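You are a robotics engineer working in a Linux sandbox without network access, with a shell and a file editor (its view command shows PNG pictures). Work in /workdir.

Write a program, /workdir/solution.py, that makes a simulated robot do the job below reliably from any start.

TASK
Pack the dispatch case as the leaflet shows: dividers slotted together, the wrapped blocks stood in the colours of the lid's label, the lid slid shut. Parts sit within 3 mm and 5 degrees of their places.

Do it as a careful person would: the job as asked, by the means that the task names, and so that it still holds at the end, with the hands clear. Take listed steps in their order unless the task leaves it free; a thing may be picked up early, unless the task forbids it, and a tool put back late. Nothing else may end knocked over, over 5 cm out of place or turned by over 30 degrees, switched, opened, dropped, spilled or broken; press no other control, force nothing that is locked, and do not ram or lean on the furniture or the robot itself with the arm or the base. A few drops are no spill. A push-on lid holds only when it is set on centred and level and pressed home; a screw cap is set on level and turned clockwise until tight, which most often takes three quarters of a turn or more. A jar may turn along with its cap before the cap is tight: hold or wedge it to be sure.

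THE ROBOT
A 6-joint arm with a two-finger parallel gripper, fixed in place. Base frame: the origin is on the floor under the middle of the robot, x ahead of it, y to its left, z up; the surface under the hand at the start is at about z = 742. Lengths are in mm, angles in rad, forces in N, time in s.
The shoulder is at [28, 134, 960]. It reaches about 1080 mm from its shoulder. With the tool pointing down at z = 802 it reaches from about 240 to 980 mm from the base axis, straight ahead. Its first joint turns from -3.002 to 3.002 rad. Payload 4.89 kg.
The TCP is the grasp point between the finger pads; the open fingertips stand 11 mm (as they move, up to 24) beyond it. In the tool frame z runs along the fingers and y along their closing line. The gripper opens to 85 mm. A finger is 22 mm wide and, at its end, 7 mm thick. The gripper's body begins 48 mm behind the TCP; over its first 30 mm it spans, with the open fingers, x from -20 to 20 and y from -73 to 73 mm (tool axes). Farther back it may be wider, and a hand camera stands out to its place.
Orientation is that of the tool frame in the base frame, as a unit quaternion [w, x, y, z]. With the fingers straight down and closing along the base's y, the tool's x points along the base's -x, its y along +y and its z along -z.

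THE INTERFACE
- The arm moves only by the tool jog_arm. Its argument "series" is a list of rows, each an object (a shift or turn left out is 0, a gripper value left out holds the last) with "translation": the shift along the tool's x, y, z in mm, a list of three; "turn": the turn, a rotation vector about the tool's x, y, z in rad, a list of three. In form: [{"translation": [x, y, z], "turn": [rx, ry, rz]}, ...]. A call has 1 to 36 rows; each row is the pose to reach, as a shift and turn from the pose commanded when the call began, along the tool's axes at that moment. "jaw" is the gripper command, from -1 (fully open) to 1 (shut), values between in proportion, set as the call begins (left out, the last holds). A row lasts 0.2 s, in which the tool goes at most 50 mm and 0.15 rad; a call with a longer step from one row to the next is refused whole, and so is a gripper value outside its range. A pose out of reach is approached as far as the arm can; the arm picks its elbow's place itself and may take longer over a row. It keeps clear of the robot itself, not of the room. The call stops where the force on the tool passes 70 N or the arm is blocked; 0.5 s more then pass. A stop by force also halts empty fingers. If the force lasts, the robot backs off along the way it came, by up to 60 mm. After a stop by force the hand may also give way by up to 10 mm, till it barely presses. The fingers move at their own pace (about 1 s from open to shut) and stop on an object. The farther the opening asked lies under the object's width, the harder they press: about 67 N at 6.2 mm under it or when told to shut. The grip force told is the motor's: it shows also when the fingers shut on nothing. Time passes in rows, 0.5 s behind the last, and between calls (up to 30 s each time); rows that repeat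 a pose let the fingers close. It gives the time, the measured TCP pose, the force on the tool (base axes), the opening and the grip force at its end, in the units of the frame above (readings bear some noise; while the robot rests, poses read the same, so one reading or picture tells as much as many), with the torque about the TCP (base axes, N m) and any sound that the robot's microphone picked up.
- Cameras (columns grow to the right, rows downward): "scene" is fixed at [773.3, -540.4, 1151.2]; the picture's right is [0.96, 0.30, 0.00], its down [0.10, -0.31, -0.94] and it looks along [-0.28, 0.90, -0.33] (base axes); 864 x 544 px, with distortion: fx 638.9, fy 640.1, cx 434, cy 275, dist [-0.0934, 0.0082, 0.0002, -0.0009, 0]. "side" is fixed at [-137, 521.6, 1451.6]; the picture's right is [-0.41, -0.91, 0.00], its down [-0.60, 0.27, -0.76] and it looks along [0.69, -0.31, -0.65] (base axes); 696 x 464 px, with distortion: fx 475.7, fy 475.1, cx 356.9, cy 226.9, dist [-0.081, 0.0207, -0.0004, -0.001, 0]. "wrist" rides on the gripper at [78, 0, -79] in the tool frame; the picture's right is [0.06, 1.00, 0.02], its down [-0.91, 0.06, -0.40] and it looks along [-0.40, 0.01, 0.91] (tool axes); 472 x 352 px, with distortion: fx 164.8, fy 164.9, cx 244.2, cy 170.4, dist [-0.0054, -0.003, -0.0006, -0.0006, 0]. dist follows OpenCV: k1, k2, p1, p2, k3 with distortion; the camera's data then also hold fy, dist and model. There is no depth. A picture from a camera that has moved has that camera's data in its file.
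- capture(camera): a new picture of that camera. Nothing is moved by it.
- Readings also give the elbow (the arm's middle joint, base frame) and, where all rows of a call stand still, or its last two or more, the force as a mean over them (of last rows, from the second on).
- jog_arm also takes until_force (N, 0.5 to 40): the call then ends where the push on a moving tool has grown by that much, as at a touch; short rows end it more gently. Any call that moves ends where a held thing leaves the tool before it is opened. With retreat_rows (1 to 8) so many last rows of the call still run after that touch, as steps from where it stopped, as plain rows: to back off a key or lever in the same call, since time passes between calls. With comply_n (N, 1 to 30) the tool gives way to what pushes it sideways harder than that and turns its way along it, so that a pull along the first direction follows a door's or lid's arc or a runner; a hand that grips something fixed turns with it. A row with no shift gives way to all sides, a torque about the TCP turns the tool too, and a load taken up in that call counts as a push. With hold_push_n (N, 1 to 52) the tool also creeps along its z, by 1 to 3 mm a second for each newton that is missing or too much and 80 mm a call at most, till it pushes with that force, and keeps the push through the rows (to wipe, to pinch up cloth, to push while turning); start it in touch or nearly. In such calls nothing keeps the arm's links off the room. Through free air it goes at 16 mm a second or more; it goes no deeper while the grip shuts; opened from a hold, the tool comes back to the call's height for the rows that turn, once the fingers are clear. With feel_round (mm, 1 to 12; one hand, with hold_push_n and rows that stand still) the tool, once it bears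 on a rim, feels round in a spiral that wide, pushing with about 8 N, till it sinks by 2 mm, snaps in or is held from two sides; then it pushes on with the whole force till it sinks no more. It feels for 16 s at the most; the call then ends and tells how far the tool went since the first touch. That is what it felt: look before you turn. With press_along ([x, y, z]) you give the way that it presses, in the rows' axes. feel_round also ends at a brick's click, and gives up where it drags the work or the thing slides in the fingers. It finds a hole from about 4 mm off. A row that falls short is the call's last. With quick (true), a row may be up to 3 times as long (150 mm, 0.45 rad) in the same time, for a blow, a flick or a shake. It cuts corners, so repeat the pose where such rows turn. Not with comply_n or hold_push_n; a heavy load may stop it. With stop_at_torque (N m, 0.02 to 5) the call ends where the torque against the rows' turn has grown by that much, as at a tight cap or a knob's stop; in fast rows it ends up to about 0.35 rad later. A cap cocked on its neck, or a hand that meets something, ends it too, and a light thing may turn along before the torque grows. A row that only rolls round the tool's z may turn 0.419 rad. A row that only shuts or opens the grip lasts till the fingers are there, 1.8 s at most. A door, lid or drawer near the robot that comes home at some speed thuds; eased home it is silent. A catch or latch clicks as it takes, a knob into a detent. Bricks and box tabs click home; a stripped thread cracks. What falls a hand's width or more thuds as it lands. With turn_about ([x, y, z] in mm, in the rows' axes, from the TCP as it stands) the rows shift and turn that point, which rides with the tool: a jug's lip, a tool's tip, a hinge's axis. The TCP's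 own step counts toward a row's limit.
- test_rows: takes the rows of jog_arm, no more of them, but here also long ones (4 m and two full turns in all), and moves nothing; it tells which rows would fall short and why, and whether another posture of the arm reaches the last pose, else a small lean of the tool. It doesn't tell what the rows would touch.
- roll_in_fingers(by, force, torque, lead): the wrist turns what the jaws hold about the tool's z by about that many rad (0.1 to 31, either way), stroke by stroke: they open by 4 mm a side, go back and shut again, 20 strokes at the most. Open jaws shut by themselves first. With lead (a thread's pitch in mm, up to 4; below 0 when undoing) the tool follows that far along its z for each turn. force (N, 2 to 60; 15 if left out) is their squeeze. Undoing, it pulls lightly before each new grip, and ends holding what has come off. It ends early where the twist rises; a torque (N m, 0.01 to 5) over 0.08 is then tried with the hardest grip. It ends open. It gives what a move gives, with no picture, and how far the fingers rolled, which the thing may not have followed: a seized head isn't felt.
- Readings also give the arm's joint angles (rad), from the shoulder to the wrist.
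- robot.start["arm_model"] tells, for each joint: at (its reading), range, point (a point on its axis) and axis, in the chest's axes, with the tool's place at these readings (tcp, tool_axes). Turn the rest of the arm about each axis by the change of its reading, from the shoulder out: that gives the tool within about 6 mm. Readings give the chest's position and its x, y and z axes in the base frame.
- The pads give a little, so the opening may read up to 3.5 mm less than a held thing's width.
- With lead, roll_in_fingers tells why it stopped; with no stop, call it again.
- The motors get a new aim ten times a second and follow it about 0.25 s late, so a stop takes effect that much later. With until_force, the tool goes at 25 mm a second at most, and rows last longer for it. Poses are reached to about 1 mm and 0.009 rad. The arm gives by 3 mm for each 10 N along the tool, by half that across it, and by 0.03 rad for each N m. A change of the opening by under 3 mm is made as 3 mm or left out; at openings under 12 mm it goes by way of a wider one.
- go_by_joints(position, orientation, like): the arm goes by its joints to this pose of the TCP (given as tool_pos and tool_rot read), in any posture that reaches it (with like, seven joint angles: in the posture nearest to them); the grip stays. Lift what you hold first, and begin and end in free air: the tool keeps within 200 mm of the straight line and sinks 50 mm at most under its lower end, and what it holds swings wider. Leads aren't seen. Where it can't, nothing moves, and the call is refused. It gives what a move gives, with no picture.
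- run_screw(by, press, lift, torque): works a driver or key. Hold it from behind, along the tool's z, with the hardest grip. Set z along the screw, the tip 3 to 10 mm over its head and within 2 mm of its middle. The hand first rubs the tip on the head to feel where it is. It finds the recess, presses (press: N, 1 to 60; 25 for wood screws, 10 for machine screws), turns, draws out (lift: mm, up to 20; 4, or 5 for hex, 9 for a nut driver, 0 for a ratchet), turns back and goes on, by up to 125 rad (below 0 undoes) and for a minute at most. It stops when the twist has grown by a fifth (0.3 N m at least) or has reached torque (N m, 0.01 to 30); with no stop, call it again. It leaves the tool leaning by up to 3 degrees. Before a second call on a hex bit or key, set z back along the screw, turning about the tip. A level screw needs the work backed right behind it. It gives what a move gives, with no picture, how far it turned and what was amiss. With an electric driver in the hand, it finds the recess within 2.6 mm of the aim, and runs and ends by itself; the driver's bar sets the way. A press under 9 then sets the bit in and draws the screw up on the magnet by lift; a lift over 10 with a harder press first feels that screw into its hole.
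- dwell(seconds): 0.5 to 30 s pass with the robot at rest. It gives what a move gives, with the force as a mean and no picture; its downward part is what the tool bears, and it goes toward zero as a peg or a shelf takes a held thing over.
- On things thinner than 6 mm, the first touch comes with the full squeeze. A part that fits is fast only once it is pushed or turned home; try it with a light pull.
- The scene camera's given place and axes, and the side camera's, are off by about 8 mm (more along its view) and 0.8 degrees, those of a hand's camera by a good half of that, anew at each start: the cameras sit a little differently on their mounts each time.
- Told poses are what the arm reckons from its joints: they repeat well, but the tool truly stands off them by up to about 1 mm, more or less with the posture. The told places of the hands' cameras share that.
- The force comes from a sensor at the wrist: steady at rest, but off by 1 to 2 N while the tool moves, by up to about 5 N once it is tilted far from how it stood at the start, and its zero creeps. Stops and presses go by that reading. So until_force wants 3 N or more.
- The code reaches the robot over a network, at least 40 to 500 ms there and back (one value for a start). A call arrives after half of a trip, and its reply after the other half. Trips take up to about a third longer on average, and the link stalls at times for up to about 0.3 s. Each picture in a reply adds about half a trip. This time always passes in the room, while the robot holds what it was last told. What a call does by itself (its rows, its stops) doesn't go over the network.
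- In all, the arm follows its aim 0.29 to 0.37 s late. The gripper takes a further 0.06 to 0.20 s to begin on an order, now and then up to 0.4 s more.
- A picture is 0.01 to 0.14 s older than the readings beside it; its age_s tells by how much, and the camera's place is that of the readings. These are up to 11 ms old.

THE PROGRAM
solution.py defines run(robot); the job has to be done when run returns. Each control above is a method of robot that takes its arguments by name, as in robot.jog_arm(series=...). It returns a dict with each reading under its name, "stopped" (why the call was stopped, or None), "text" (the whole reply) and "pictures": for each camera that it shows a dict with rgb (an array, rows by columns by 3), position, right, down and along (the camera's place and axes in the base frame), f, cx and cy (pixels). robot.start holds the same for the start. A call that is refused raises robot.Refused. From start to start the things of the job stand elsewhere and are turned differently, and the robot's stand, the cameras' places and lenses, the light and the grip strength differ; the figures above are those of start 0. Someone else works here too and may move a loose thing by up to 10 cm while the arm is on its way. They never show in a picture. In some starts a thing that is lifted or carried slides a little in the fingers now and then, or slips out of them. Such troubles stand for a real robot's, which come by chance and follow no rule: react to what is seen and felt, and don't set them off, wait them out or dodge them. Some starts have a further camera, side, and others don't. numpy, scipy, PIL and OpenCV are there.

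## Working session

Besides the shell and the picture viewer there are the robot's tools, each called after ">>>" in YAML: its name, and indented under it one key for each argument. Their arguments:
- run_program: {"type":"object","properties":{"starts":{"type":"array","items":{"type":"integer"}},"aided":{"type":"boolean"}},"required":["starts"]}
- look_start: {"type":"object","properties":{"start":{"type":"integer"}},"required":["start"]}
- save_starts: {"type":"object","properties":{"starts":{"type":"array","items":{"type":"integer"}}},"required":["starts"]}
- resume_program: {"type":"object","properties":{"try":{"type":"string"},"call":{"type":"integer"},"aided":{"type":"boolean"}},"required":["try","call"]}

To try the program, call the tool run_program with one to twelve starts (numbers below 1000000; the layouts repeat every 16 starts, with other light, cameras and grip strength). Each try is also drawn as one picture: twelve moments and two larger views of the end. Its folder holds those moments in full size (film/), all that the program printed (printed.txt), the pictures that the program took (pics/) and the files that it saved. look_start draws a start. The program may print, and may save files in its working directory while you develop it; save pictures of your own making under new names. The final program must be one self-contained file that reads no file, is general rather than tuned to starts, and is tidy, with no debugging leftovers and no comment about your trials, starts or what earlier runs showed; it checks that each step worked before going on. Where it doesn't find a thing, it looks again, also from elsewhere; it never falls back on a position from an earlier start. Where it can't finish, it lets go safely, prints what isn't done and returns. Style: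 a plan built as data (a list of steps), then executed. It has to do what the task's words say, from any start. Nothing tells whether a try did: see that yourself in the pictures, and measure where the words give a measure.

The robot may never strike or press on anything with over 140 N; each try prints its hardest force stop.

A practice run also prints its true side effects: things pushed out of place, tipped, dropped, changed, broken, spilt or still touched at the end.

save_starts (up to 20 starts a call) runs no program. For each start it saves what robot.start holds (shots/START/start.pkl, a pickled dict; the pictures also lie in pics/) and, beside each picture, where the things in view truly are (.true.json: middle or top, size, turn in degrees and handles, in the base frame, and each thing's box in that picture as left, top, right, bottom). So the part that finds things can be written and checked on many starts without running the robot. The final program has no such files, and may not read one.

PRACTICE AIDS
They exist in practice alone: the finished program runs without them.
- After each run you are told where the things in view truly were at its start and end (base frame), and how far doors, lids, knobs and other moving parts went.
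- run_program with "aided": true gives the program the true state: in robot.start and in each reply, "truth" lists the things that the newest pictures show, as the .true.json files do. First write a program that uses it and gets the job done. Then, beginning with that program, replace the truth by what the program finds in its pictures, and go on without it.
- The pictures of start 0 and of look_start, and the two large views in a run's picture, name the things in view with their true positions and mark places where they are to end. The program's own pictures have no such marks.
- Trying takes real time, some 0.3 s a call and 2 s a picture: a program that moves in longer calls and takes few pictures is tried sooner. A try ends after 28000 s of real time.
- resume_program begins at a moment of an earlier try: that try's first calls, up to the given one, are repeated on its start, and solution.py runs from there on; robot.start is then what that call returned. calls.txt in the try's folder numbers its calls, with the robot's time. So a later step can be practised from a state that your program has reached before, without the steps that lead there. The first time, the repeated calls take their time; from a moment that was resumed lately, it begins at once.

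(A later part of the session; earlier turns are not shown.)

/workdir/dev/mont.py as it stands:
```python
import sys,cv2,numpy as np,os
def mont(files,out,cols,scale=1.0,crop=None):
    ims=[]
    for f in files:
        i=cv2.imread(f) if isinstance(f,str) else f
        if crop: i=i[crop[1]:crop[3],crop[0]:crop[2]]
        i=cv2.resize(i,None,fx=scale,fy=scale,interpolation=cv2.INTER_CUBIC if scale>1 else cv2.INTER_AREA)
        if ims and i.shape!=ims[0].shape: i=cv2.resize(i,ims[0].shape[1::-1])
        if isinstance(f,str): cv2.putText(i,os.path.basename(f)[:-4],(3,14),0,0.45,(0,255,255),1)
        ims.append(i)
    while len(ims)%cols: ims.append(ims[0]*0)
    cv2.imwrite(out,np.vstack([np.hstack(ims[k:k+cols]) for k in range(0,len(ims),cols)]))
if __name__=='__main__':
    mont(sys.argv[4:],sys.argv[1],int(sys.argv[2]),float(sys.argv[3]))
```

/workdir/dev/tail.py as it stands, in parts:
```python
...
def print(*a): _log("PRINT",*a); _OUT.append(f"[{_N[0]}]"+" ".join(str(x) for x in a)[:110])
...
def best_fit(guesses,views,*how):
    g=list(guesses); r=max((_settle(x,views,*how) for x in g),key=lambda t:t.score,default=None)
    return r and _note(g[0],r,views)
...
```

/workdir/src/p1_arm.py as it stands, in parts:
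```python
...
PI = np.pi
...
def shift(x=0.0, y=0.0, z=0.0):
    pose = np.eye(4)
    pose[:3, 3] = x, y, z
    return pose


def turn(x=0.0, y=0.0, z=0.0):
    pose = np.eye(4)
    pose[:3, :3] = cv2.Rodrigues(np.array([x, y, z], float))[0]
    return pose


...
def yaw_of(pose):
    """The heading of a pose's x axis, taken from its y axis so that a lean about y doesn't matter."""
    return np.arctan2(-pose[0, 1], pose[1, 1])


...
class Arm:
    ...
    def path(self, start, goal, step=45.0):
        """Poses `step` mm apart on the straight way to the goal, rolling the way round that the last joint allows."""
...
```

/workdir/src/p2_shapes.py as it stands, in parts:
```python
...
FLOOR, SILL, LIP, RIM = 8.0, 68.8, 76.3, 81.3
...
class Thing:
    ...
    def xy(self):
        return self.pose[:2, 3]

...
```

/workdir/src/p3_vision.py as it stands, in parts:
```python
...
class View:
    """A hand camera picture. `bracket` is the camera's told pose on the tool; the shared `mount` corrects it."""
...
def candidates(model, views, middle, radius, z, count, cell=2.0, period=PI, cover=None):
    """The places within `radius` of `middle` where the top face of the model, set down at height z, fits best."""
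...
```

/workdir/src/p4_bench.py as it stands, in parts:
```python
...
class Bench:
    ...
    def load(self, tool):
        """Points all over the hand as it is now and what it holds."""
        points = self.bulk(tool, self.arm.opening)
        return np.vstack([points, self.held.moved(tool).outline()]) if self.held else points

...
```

View /workdir/dev/e1.png

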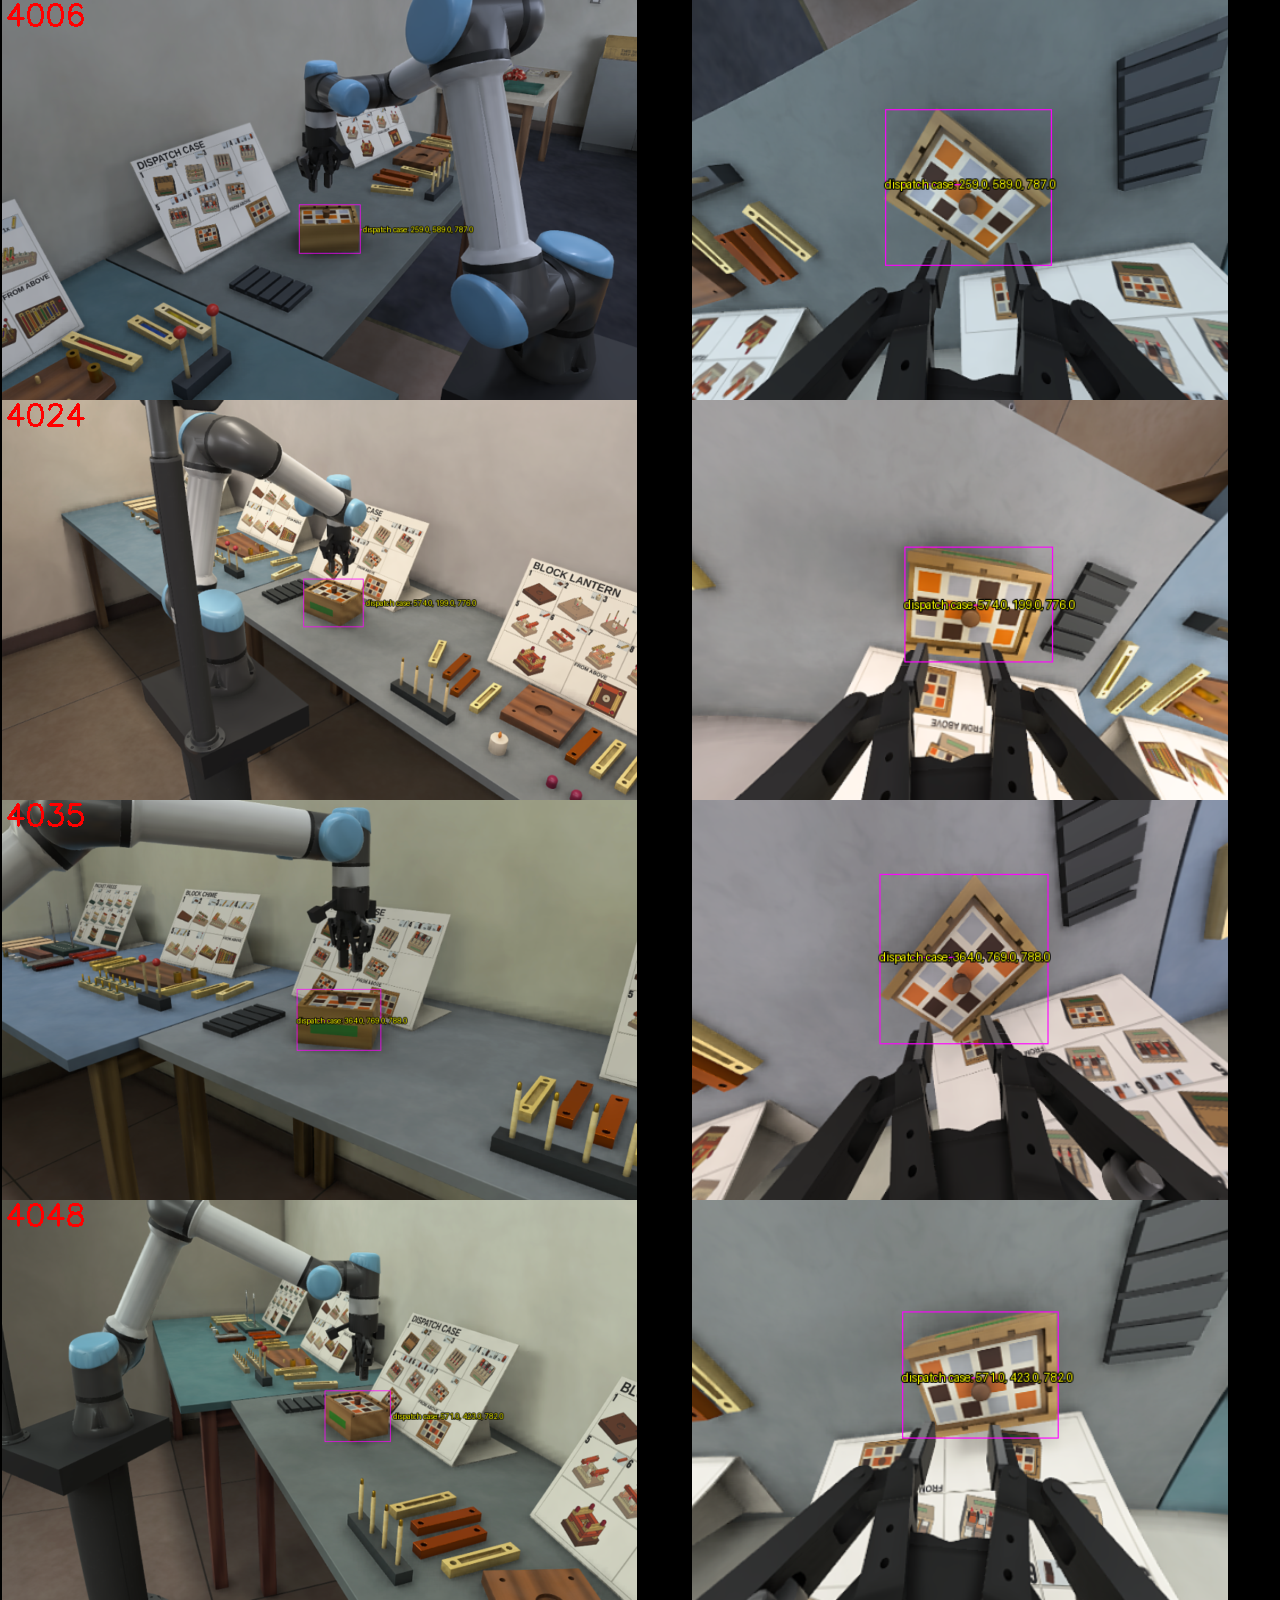

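View /workdir/dev/e2.png

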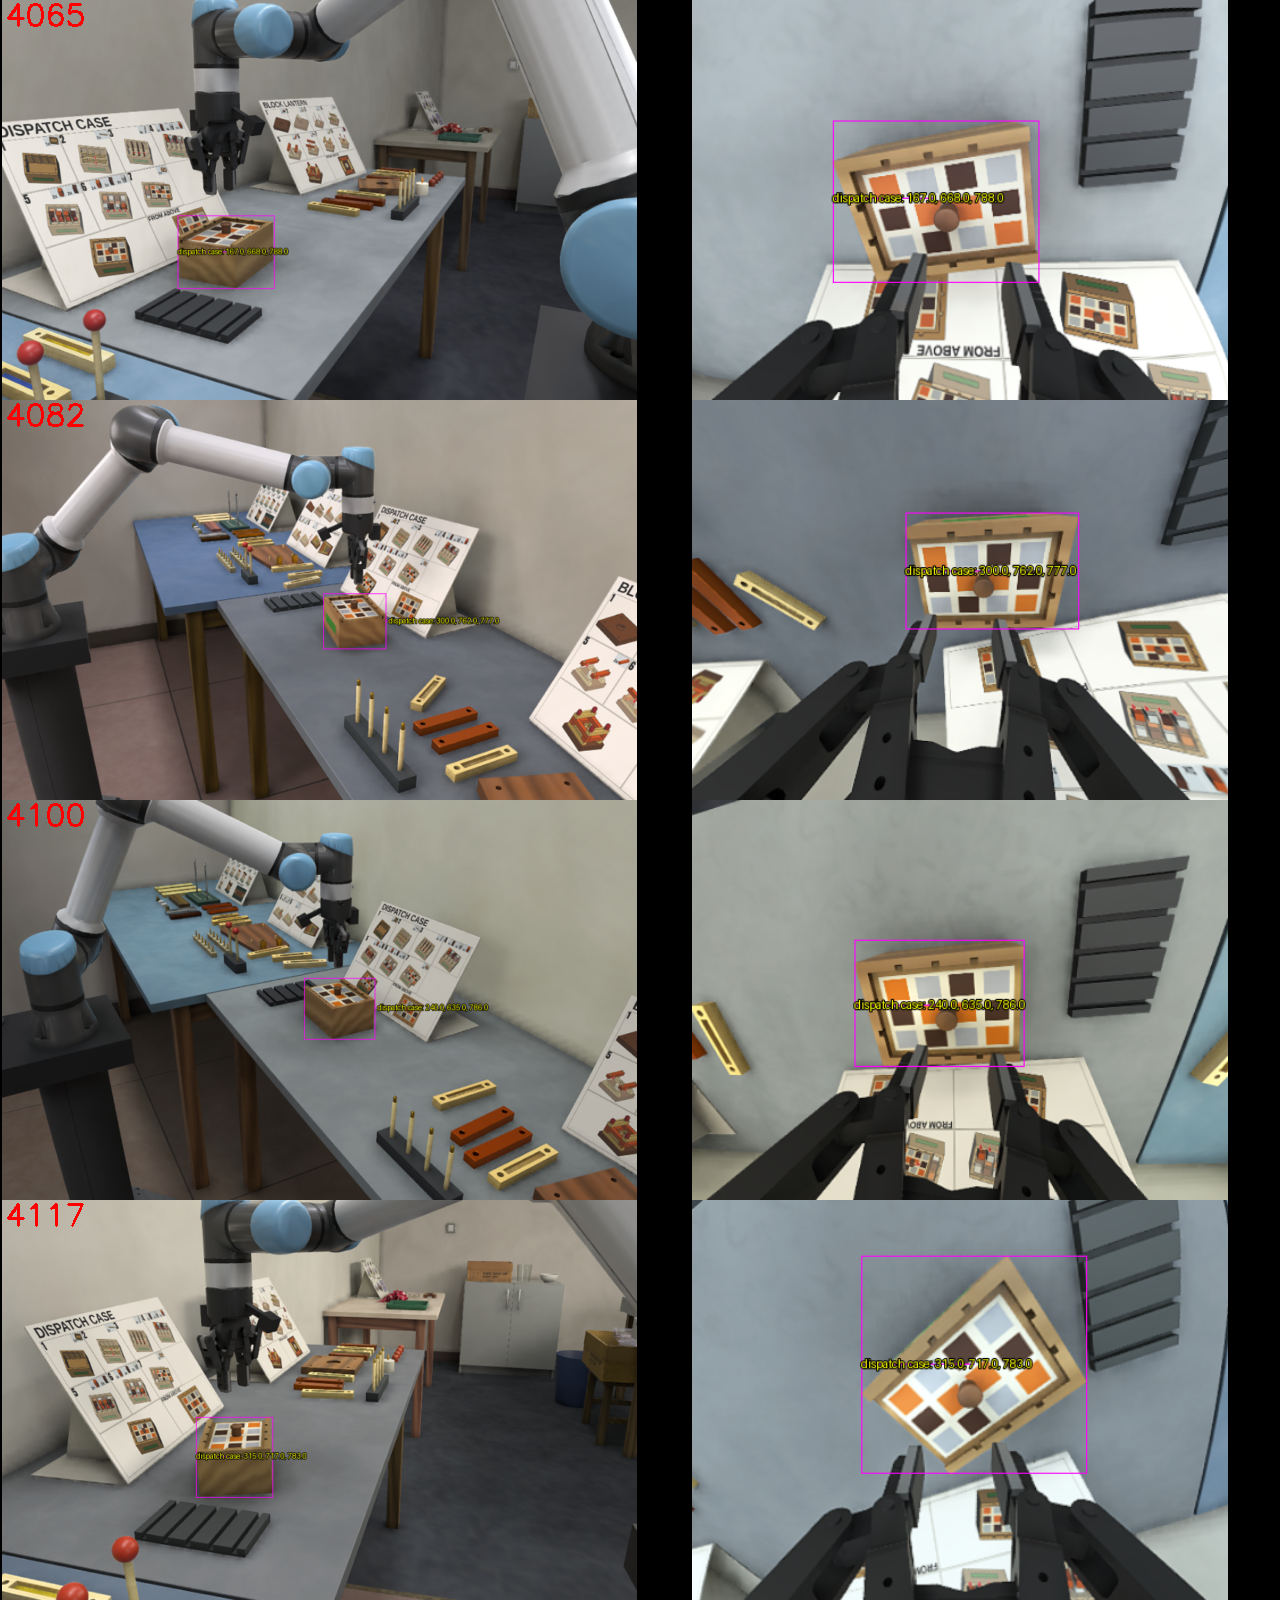

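View /workdir/dev/e3.png

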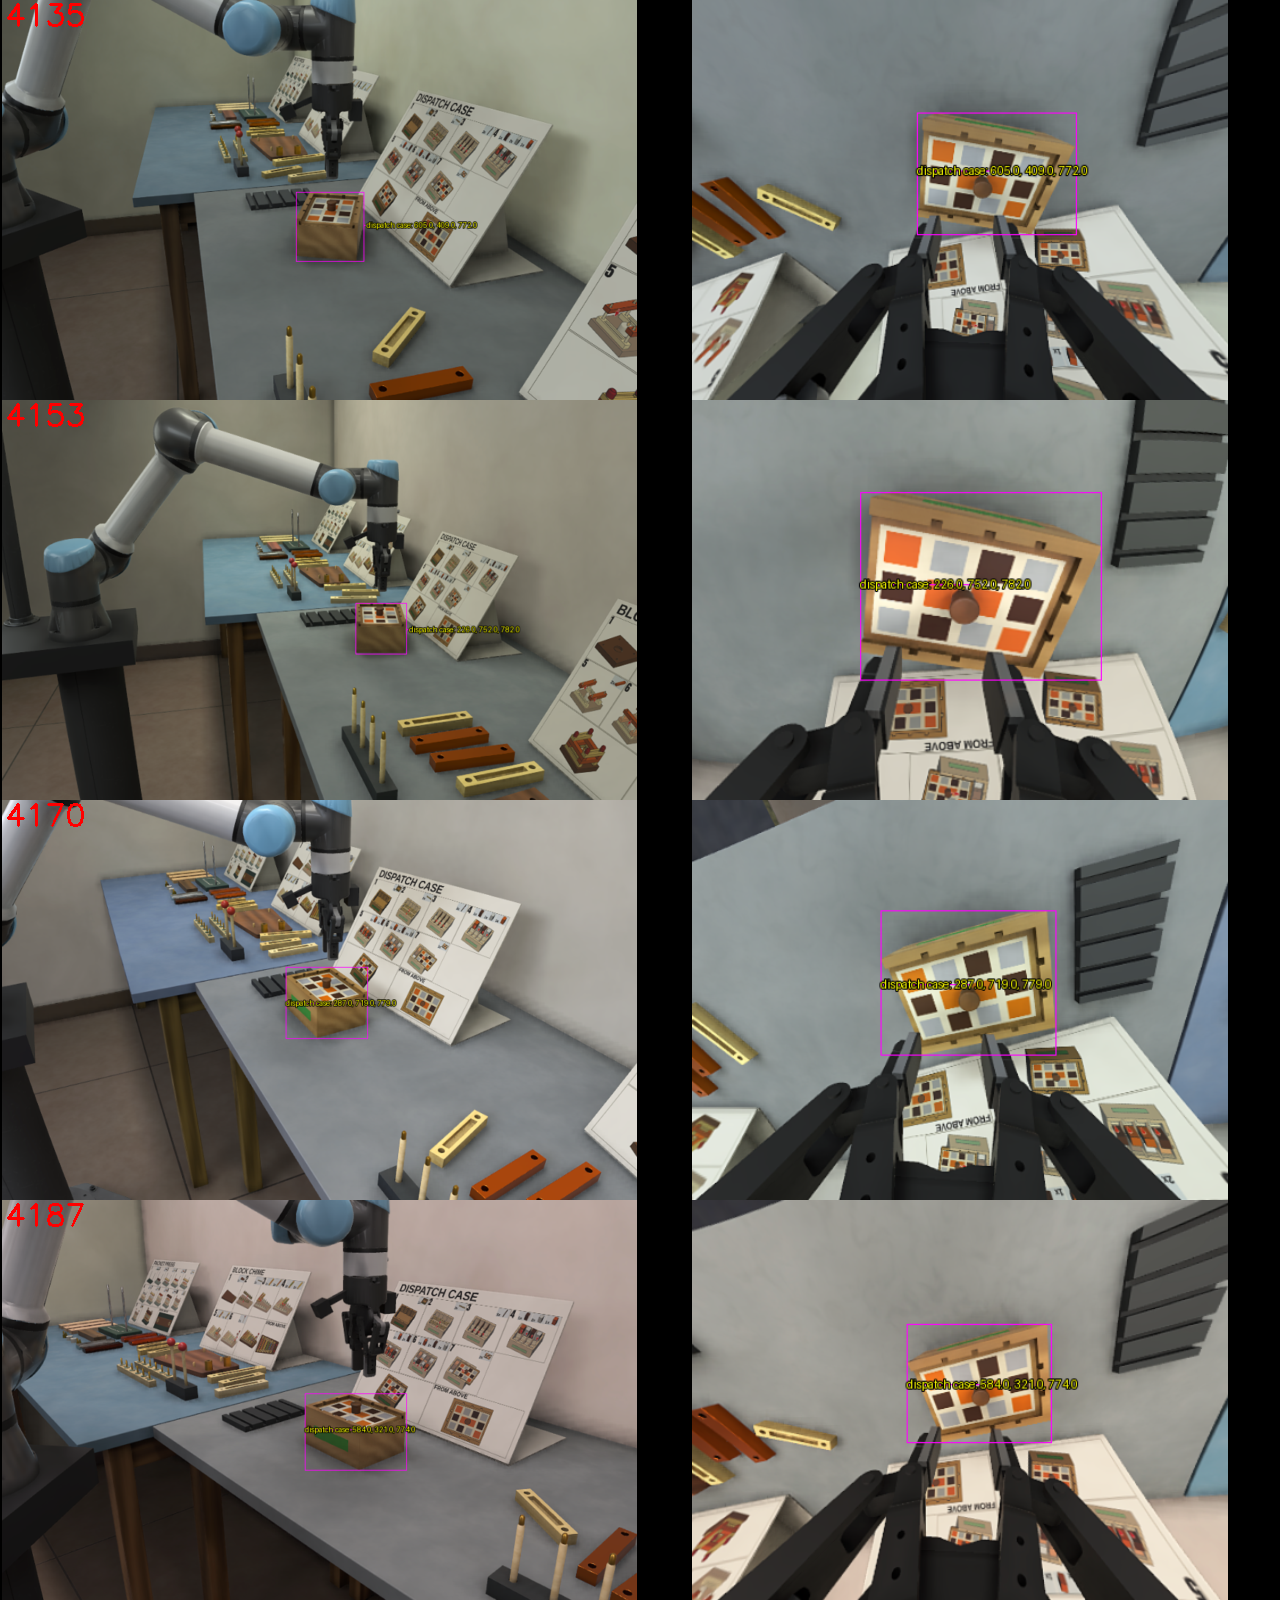

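```bash
cd /workdir && cat > dev/meas.py <<'EOF'
import numpy as np,sys
LAB=['csds','dccd','sdsc']; COL='csdsdccdsd'
for line in open(sys.argv[1]):
    n,*v=line.split(); v=np.array(v,float).reshape(-1,4); c=v[0]; a=np.radians(c[3]); R=np.array([[np.cos(a),np.sin(a)],[-np.sin(a),np.cos(a)]])
    p=(v[1:,:2]-c[:2])@R.T; nom=np.round(p/17.5)*17.5; s=(p*nom).sum()/(nom*nom).sum(); off=np.linalg.norm(p-s*nom,axis=1)
    yaw=(v[1:,3]-c[3]+45)%90-45; dz=v[1:,2]-c[2]
    ok=all(LAB[int(round(1-q[1]/35))][int(round(q[0]/35+1.5))]==k for q,k in zip(nom[5:],COL))
    print(n,'scale %.3f'%s,'max off div %.1f blk %.1f'%(off[:5].max(),off[5:].max()),'max turn',np.abs(yaw).max(),'dz',set(dz[:5].tolist()),set(dz[5:].tolist()),'colours',ok,'distinct',len({tuple(q) for q in nom+0.0}))
EOF
cat > dev/m049.txt <<'EOF'
4006 259 589 787 126 245 579 771 126 272 599 771 -54 239 617 771 36 259 590 771 36 278 561 771 -144 257 652 783 36 243 555 783 36 291 547 783 126 317 568 783 -54 297 595 783 -54 270 576 783 -144 263 528 783 -144 230 631 783 -54 278 624 783 126 222 583 783 126
4024 574 199 776 -78 592 203 760 102 556 196 760 102 581 165 760 -168 566 235 760 -168 574 199 760 -168 578 182 772 102 621 155 772 -78 612 189 772 102 606 226 772 -78 563 254 772 102 570 218 772 12 600 260 772 -168 585 147 772 -78 543 175 772 12 536 210 772 12
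4035 364 769 788 22 370 753 771 22 357 786 771 21 364 770 771 112 330 756 771 112 396 783 771 111 347 764 784 111 394 742 784 -68 313 749 784 21 401 823 784 -157 369 809 784 21 300 784 784 112 380 777 784 114 360 728 784 -159 334 796 784 111 413 790 784 -159
4048 571 423 782 -37 561 410 766 -37 581 437 766 -37 543 444 766 -127 571 424 766 53 598 403 766 53 585 414 778 -37 631 418 778 52 537 406 778 53 576 461 778 53 611 392 778 143 550 481 778 53 591 365 778 52 604 440 778 -37 510 428 778 53 531 453 778 53
4065 167 668 788 -173 169 651 773 7 165 684 773 8 167 668 773 97 200 672 773 97 134 663 773 98 183 669 785 97 213 708 785 -172 217 674 785 -173 121 628 785 -83 180 703 785 -82 150 667 785 8 113 695 785 -83 118 662 785 -83 189 636 785 7 155 633 785 -173
4082 300 762 777 -12 296 745 761 -13 304 779 761 -13 300 762 761 78 267 770 761 78 334 755 761 78 283 766 773 167 309 726 773 167 352 752 773 78 242 740 773 -102 324 793 773 -12 317 757 773 167 256 809 773 167 250 774 773 78 359 786 773 -103 276 731 773 -102
4100 240 635 786 176 240 618 769 176 242 653 769 -4 241 635 769 86 275 634 769 86 205 638 769 -94 224 636 782 86 185 604 782 -4 222 601 782 176 225 671 782 -94 260 669 782 -94 191 674 782 86 257 635 782 86 293 631 782 -4 295 668 782 86 189 640 782 176
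4117 315 717 783 18 310 733 767 18 320 701 767 17 348 727 767 -72 282 707 767 108 315 717 767 108 332 722 779 -163 341 689 779 108 364 733 779 -162 288 745 779 -163 267 702 779 108 256 734 779 -73 299 712 779 -161 309 679 779 17 353 764 779 -73 321 754 779 18
4135 605 409 772 -66 621 416 756 114 590 402 756 114 605 409 756 23 591 440 756 24 619 377 756 24 612 393 769 24 580 380 769 -66 567 411 769 -67 554 442 769 24 626 362 769 24 594 348 769 -156 617 470 769 24 586 456 769 24 657 376 769 113 643 407 769 24
4153 226 752 782 -21 233 769 765 -21 220 735 765 -21 260 740 765 -112 193 765 765 69 227 752 765 69 244 746 778 68 290 766 778 159 257 779 778 -112 222 793 778 159 276 732 778 -21 210 759 778 159 189 805 778 69 197 725 778 158 163 738 778 -112 176 771 778 69
4170 287 719 779 -3 288 736 763 -3 287 702 763 177 322 717 763 88 253 721 763 -93 287 718 763 87 305 719 775 177 303 685 775 178 340 716 775 87 271 755 775 87 268 686 775 88 236 756 775 -3 338 683 775 -93 236 721 775 178 234 688 775 -3 307 753 775 -93
4187 584 321 774 -44 572 309 758 136 596 334 758 -44 609 298 758 46 560 345 758 46 584 321 758 -134 598 261 770 47 644 310 770 -43 545 357 770 46 525 333 770 -44 548 308 770 47 570 381 770 -134 595 309 770 46 619 286 770 135 596 358 770 -134 620 333 770 -44
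EOF
python3 dev/meas.py dev/m049.txt
cat > dev/packed.py <<'EOF'
# the last of the 8-view circles before the lid: top view of the packed case
import sys,glob,os,json,cv2,numpy as np
sys.path.insert(0,'/workdir/dev')
from mont import mont
ims=[]
for s in sys.argv[2:]:
    fs=sorted(glob.glob(f'/workdir/runs/{sys.argv[1]}_start{s}/pics/*_wrist.json'),key=lambda x:int(os.path.basename(x).split('_')[0]))
    J=[json.load(open(f)) for f in fs]; z=np.array([j['position'][2] for j in J])
    k=[i for i in range(len(z)-8) if np.ptp(z[i:i+8])<2.5][-1]
    im=cv2.imread(fs[k+3][:-5]+'.png')[60:290,90:400].copy(); cv2.putText(im,s,(3,16),0,0.6,(0,0,255),2); ims.append(im)
mont(ims,'/workdir/dev/a.png',4,1.15)
EOF
python3 dev/packed.py 049 4006 4024 4035 4048 4065 4082 4100 4117 4135 4153 4170 4187
```

```text
4006 scale 0.981 max off div 1.2 blk 1.7 max turn 0.0 dz {-16.0} {-4.0} colours True distinct 15
4024 scale 1.032 max off div 1.4 blk 2.0 max turn 0.0 dz {-16.0} {-4.0} colours True distinct 15
4035 scale 1.033 max off div 1.6 blk 1.8 max turn 2.0 dz {-17.0} {-4.0} colours True distinct 15
4048 scale 0.967 max off div 1.2 blk 2.0 max turn 1.0 dz {-16.0} {-4.0} colours True distinct 15
4065 scale 0.958 max off div 1.0 blk 1.5 max turn 1.0 dz {-15.0} {-3.0} colours True distinct 15
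4082 scale 0.996 max off div 1.3 blk 2.0 max turn 1.0 dz {-16.0} {-4.0} colours True distinct 15
4100 scale 0.998 max off div 1.4 blk 1.9 max turn 0.0 dz {-17.0} {-4.0} colours True distinct 15
4117 scale 0.972 max off div 0.8 blk 1.1 max turn 1.0 dz {-16.0} {-4.0} colours True distinct 15
4135 scale 0.976 max off div 0.8 blk 1.9 max turn 1.0 dz {-16.0} {-3.0} colours True distinct 15
4153 scale 1.029 max off div 1.0 blk 1.3 max turn 1.0 dz {-17.0} {-4.0} colours True distinct 15
4170 scale 0.988 max off div 1.0 blk 1.6 max turn 1.0 dz {-16.0} {-4.0} colours True distinct 15
4187 scale 0.972 max off div 0.8 blk 2.4 max turn 1.0 dz {-16.0} {-4.0} colours True distinct 15
```

View /workdir/dev/a.png

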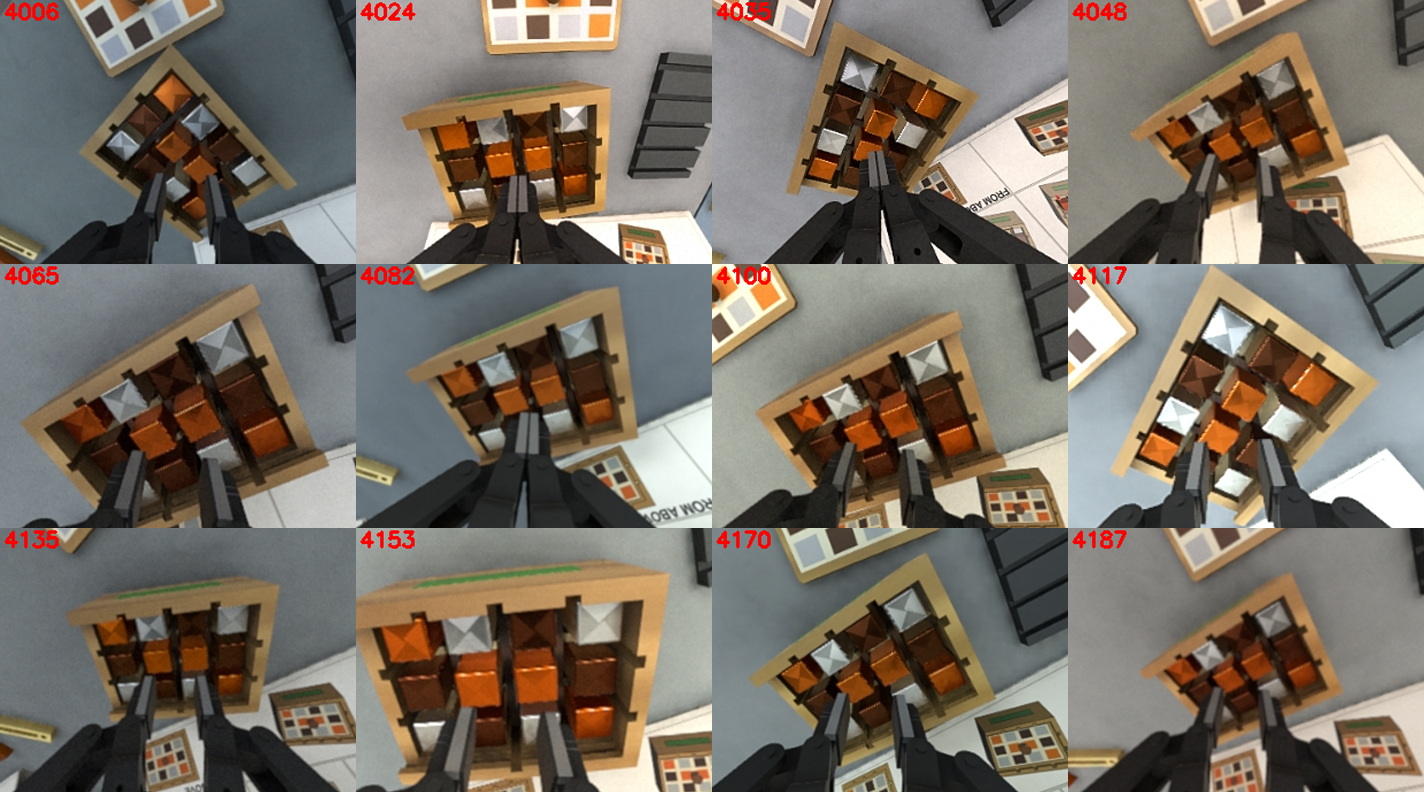

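```bash
cd /workdir && cat > dev/t_moved.py <<'EOF'
from lib import *
for s,c,yaw in ((4006,(277,640,787),101),(4035,(339,756,788),22)):
    fs=sorted(glob.glob(f'/workdir/runs/049_start{s}/pics/*_wrist.json'),key=lambda x:int(os.path.basename(x).split('_')[0]))
    out=[]
    for f in fs[:32]:
        p=json.load(open(f)); p['rgb']=cv2.imread(f[:-5]+'.png')[...,::-1]
        if f==fs[0]: br=shift(78,0,-79)@turn(y=-0.41)@turn(z=PI/2)
        v=View(p,br,np.eye(4),85)
        k=0.98 if s==4006 else 1.03; z=c[2]-RIM*k/2
        G=candidates(Thing('case',np.eye(4),k),[v],np.array(c[:2],float),150,z,2,cell=3,period=2*PI)
        r=best_fit(G,[v],(6,6,6,0,0,0.15,0))
        if r and r.score>0.5: out.append(f"{os.path.basename(f)[:3]}:{r.xy.round()},{np.degrees(yaw_of(r.pose))%180:.0f}")
    print(s,' '.join(out))
EOF
cd dev && python3 t_moved.py; cd ..; grep -h -B2 "the arm was stopped on its way" runs/03[2-8]_*/log.txt | grep -o "stopped in row [0-9]*: .\{0,70\}" | sed 's/row [0-9]*//' | sort | uniq -c
```

```text
4006 000:[274. 641.],101 002:[276. 639.],101 005:[279. 641.],101 010:[277. 640.],101 012:[278. 640.],101 015:[278. 639.],101 018:[277. 641.],101 021:[278. 640.],101 023:[276. 641.],101 026:[276. 641.],101 036:[273. 641.],101 038:[276. 639.],101 041:[279. 638.],101 044:[232. 602.],100 050:[231. 602.],100 052:[231. 603.],100 065:[231. 600.],100 067:[234. 599.],100 076:[228. 599.],100 085:[232. 600.],100 088:[232. 600.],100
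4035 000:[338. 754.],22 002:[343. 759.],22 005:[337. 753.],22 007:[341. 755.],21 010:[340. 758.],22 012:[336. 757.],22 015:[338. 759.],22 018:[339. 753.],22 021:[341. 753.],22 023:[339. 753.],22 026:[347. 756.],22 036:[340. 757.],22 038:[341. 757.],22 041:[342. 757.],22 050:[366. 768.],22 052:[362. 766.],21 062:[367. 770.],21 064:[368. 771.],22 067:[369. 772.],22 085:[368. 769.],22 088:[368. 769.],21
      2 stopped in : the held thing left the tool; the commanded pose is now the measured o
```

```bash
cd /workdir && python3 - <<'EOF'
import sys,cv2
sys.path.insert(0,'dev')
from mont import mont
ims=[]
for s in (4048,4082,4153):
    im=cv2.imread(f'runs/049_start{s}/film.png')[:400].copy(); cv2.putText(im,str(s),(5,45),0,1,(0,0,255),2); ims.append(im)
mont(ims,'dev/a.png',1)
EOF
```

```text
(no output)
```

View /workdir/dev/a.png

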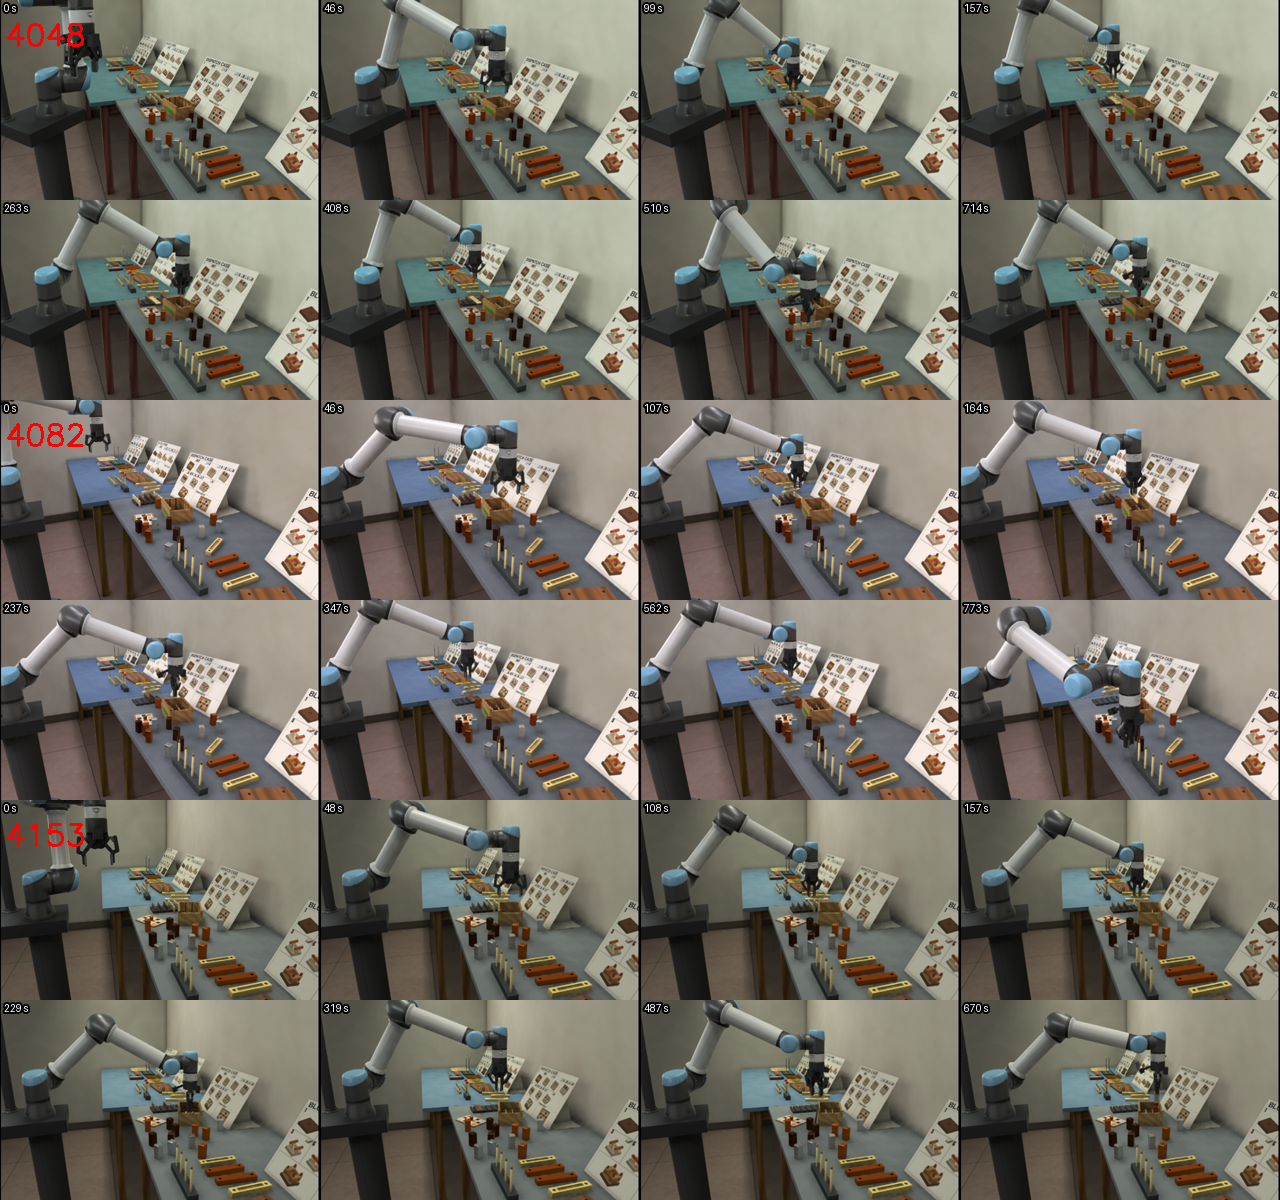

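```bash
cd /workdir && python3 - <<'EOF'
import sys,cv2,glob,os,json,numpy as np
sys.path.insert(0,'dev')
from mont import mont
ims=[]
for s,rack in ((4048,(400,500)),(4082,(80,720)),(4153,(60,700)),(4065,(30,600))):
    fs=sorted(glob.glob(f'runs/049_start{s}/pics/*_wrist.json'),key=lambda x:int(os.path.basename(x).split('_')[0]))
    J=[json.load(open(f)) for f in fs]; P=np.array([j['position'] for j in J]); A=np.array([j['along'] for j in J])
    lean=(A[:,2]>-0.87)&(A[:,2]<-0.8)&(P[:,2]>P[1,2]-140)
    ends=[i for i in range(18,len(P)-4) if lean[i:i+4].all()]
    print(s,[os.path.basename(fs[i])[:3] for i in ends])
    for e in ends:
        k=min(range(e-5,e),key=lambda i:np.linalg.norm(P[i,:2]+100*A[i,:2]-rack))
        im=cv2.imread(fs[k][:-5]+'.png'); cv2.putText(im,f'{s}:{os.path.basename(fs[k])[:3]}',(3,16),0,0.6,(0,0,255),2); ims.append(im)
mont(ims,'dev/a.png',3)
EOF
```

```text
4048 ['076', '149', '242', '324']
4082 ['177', '223']
4153 ['180']
4065 ['179']
```

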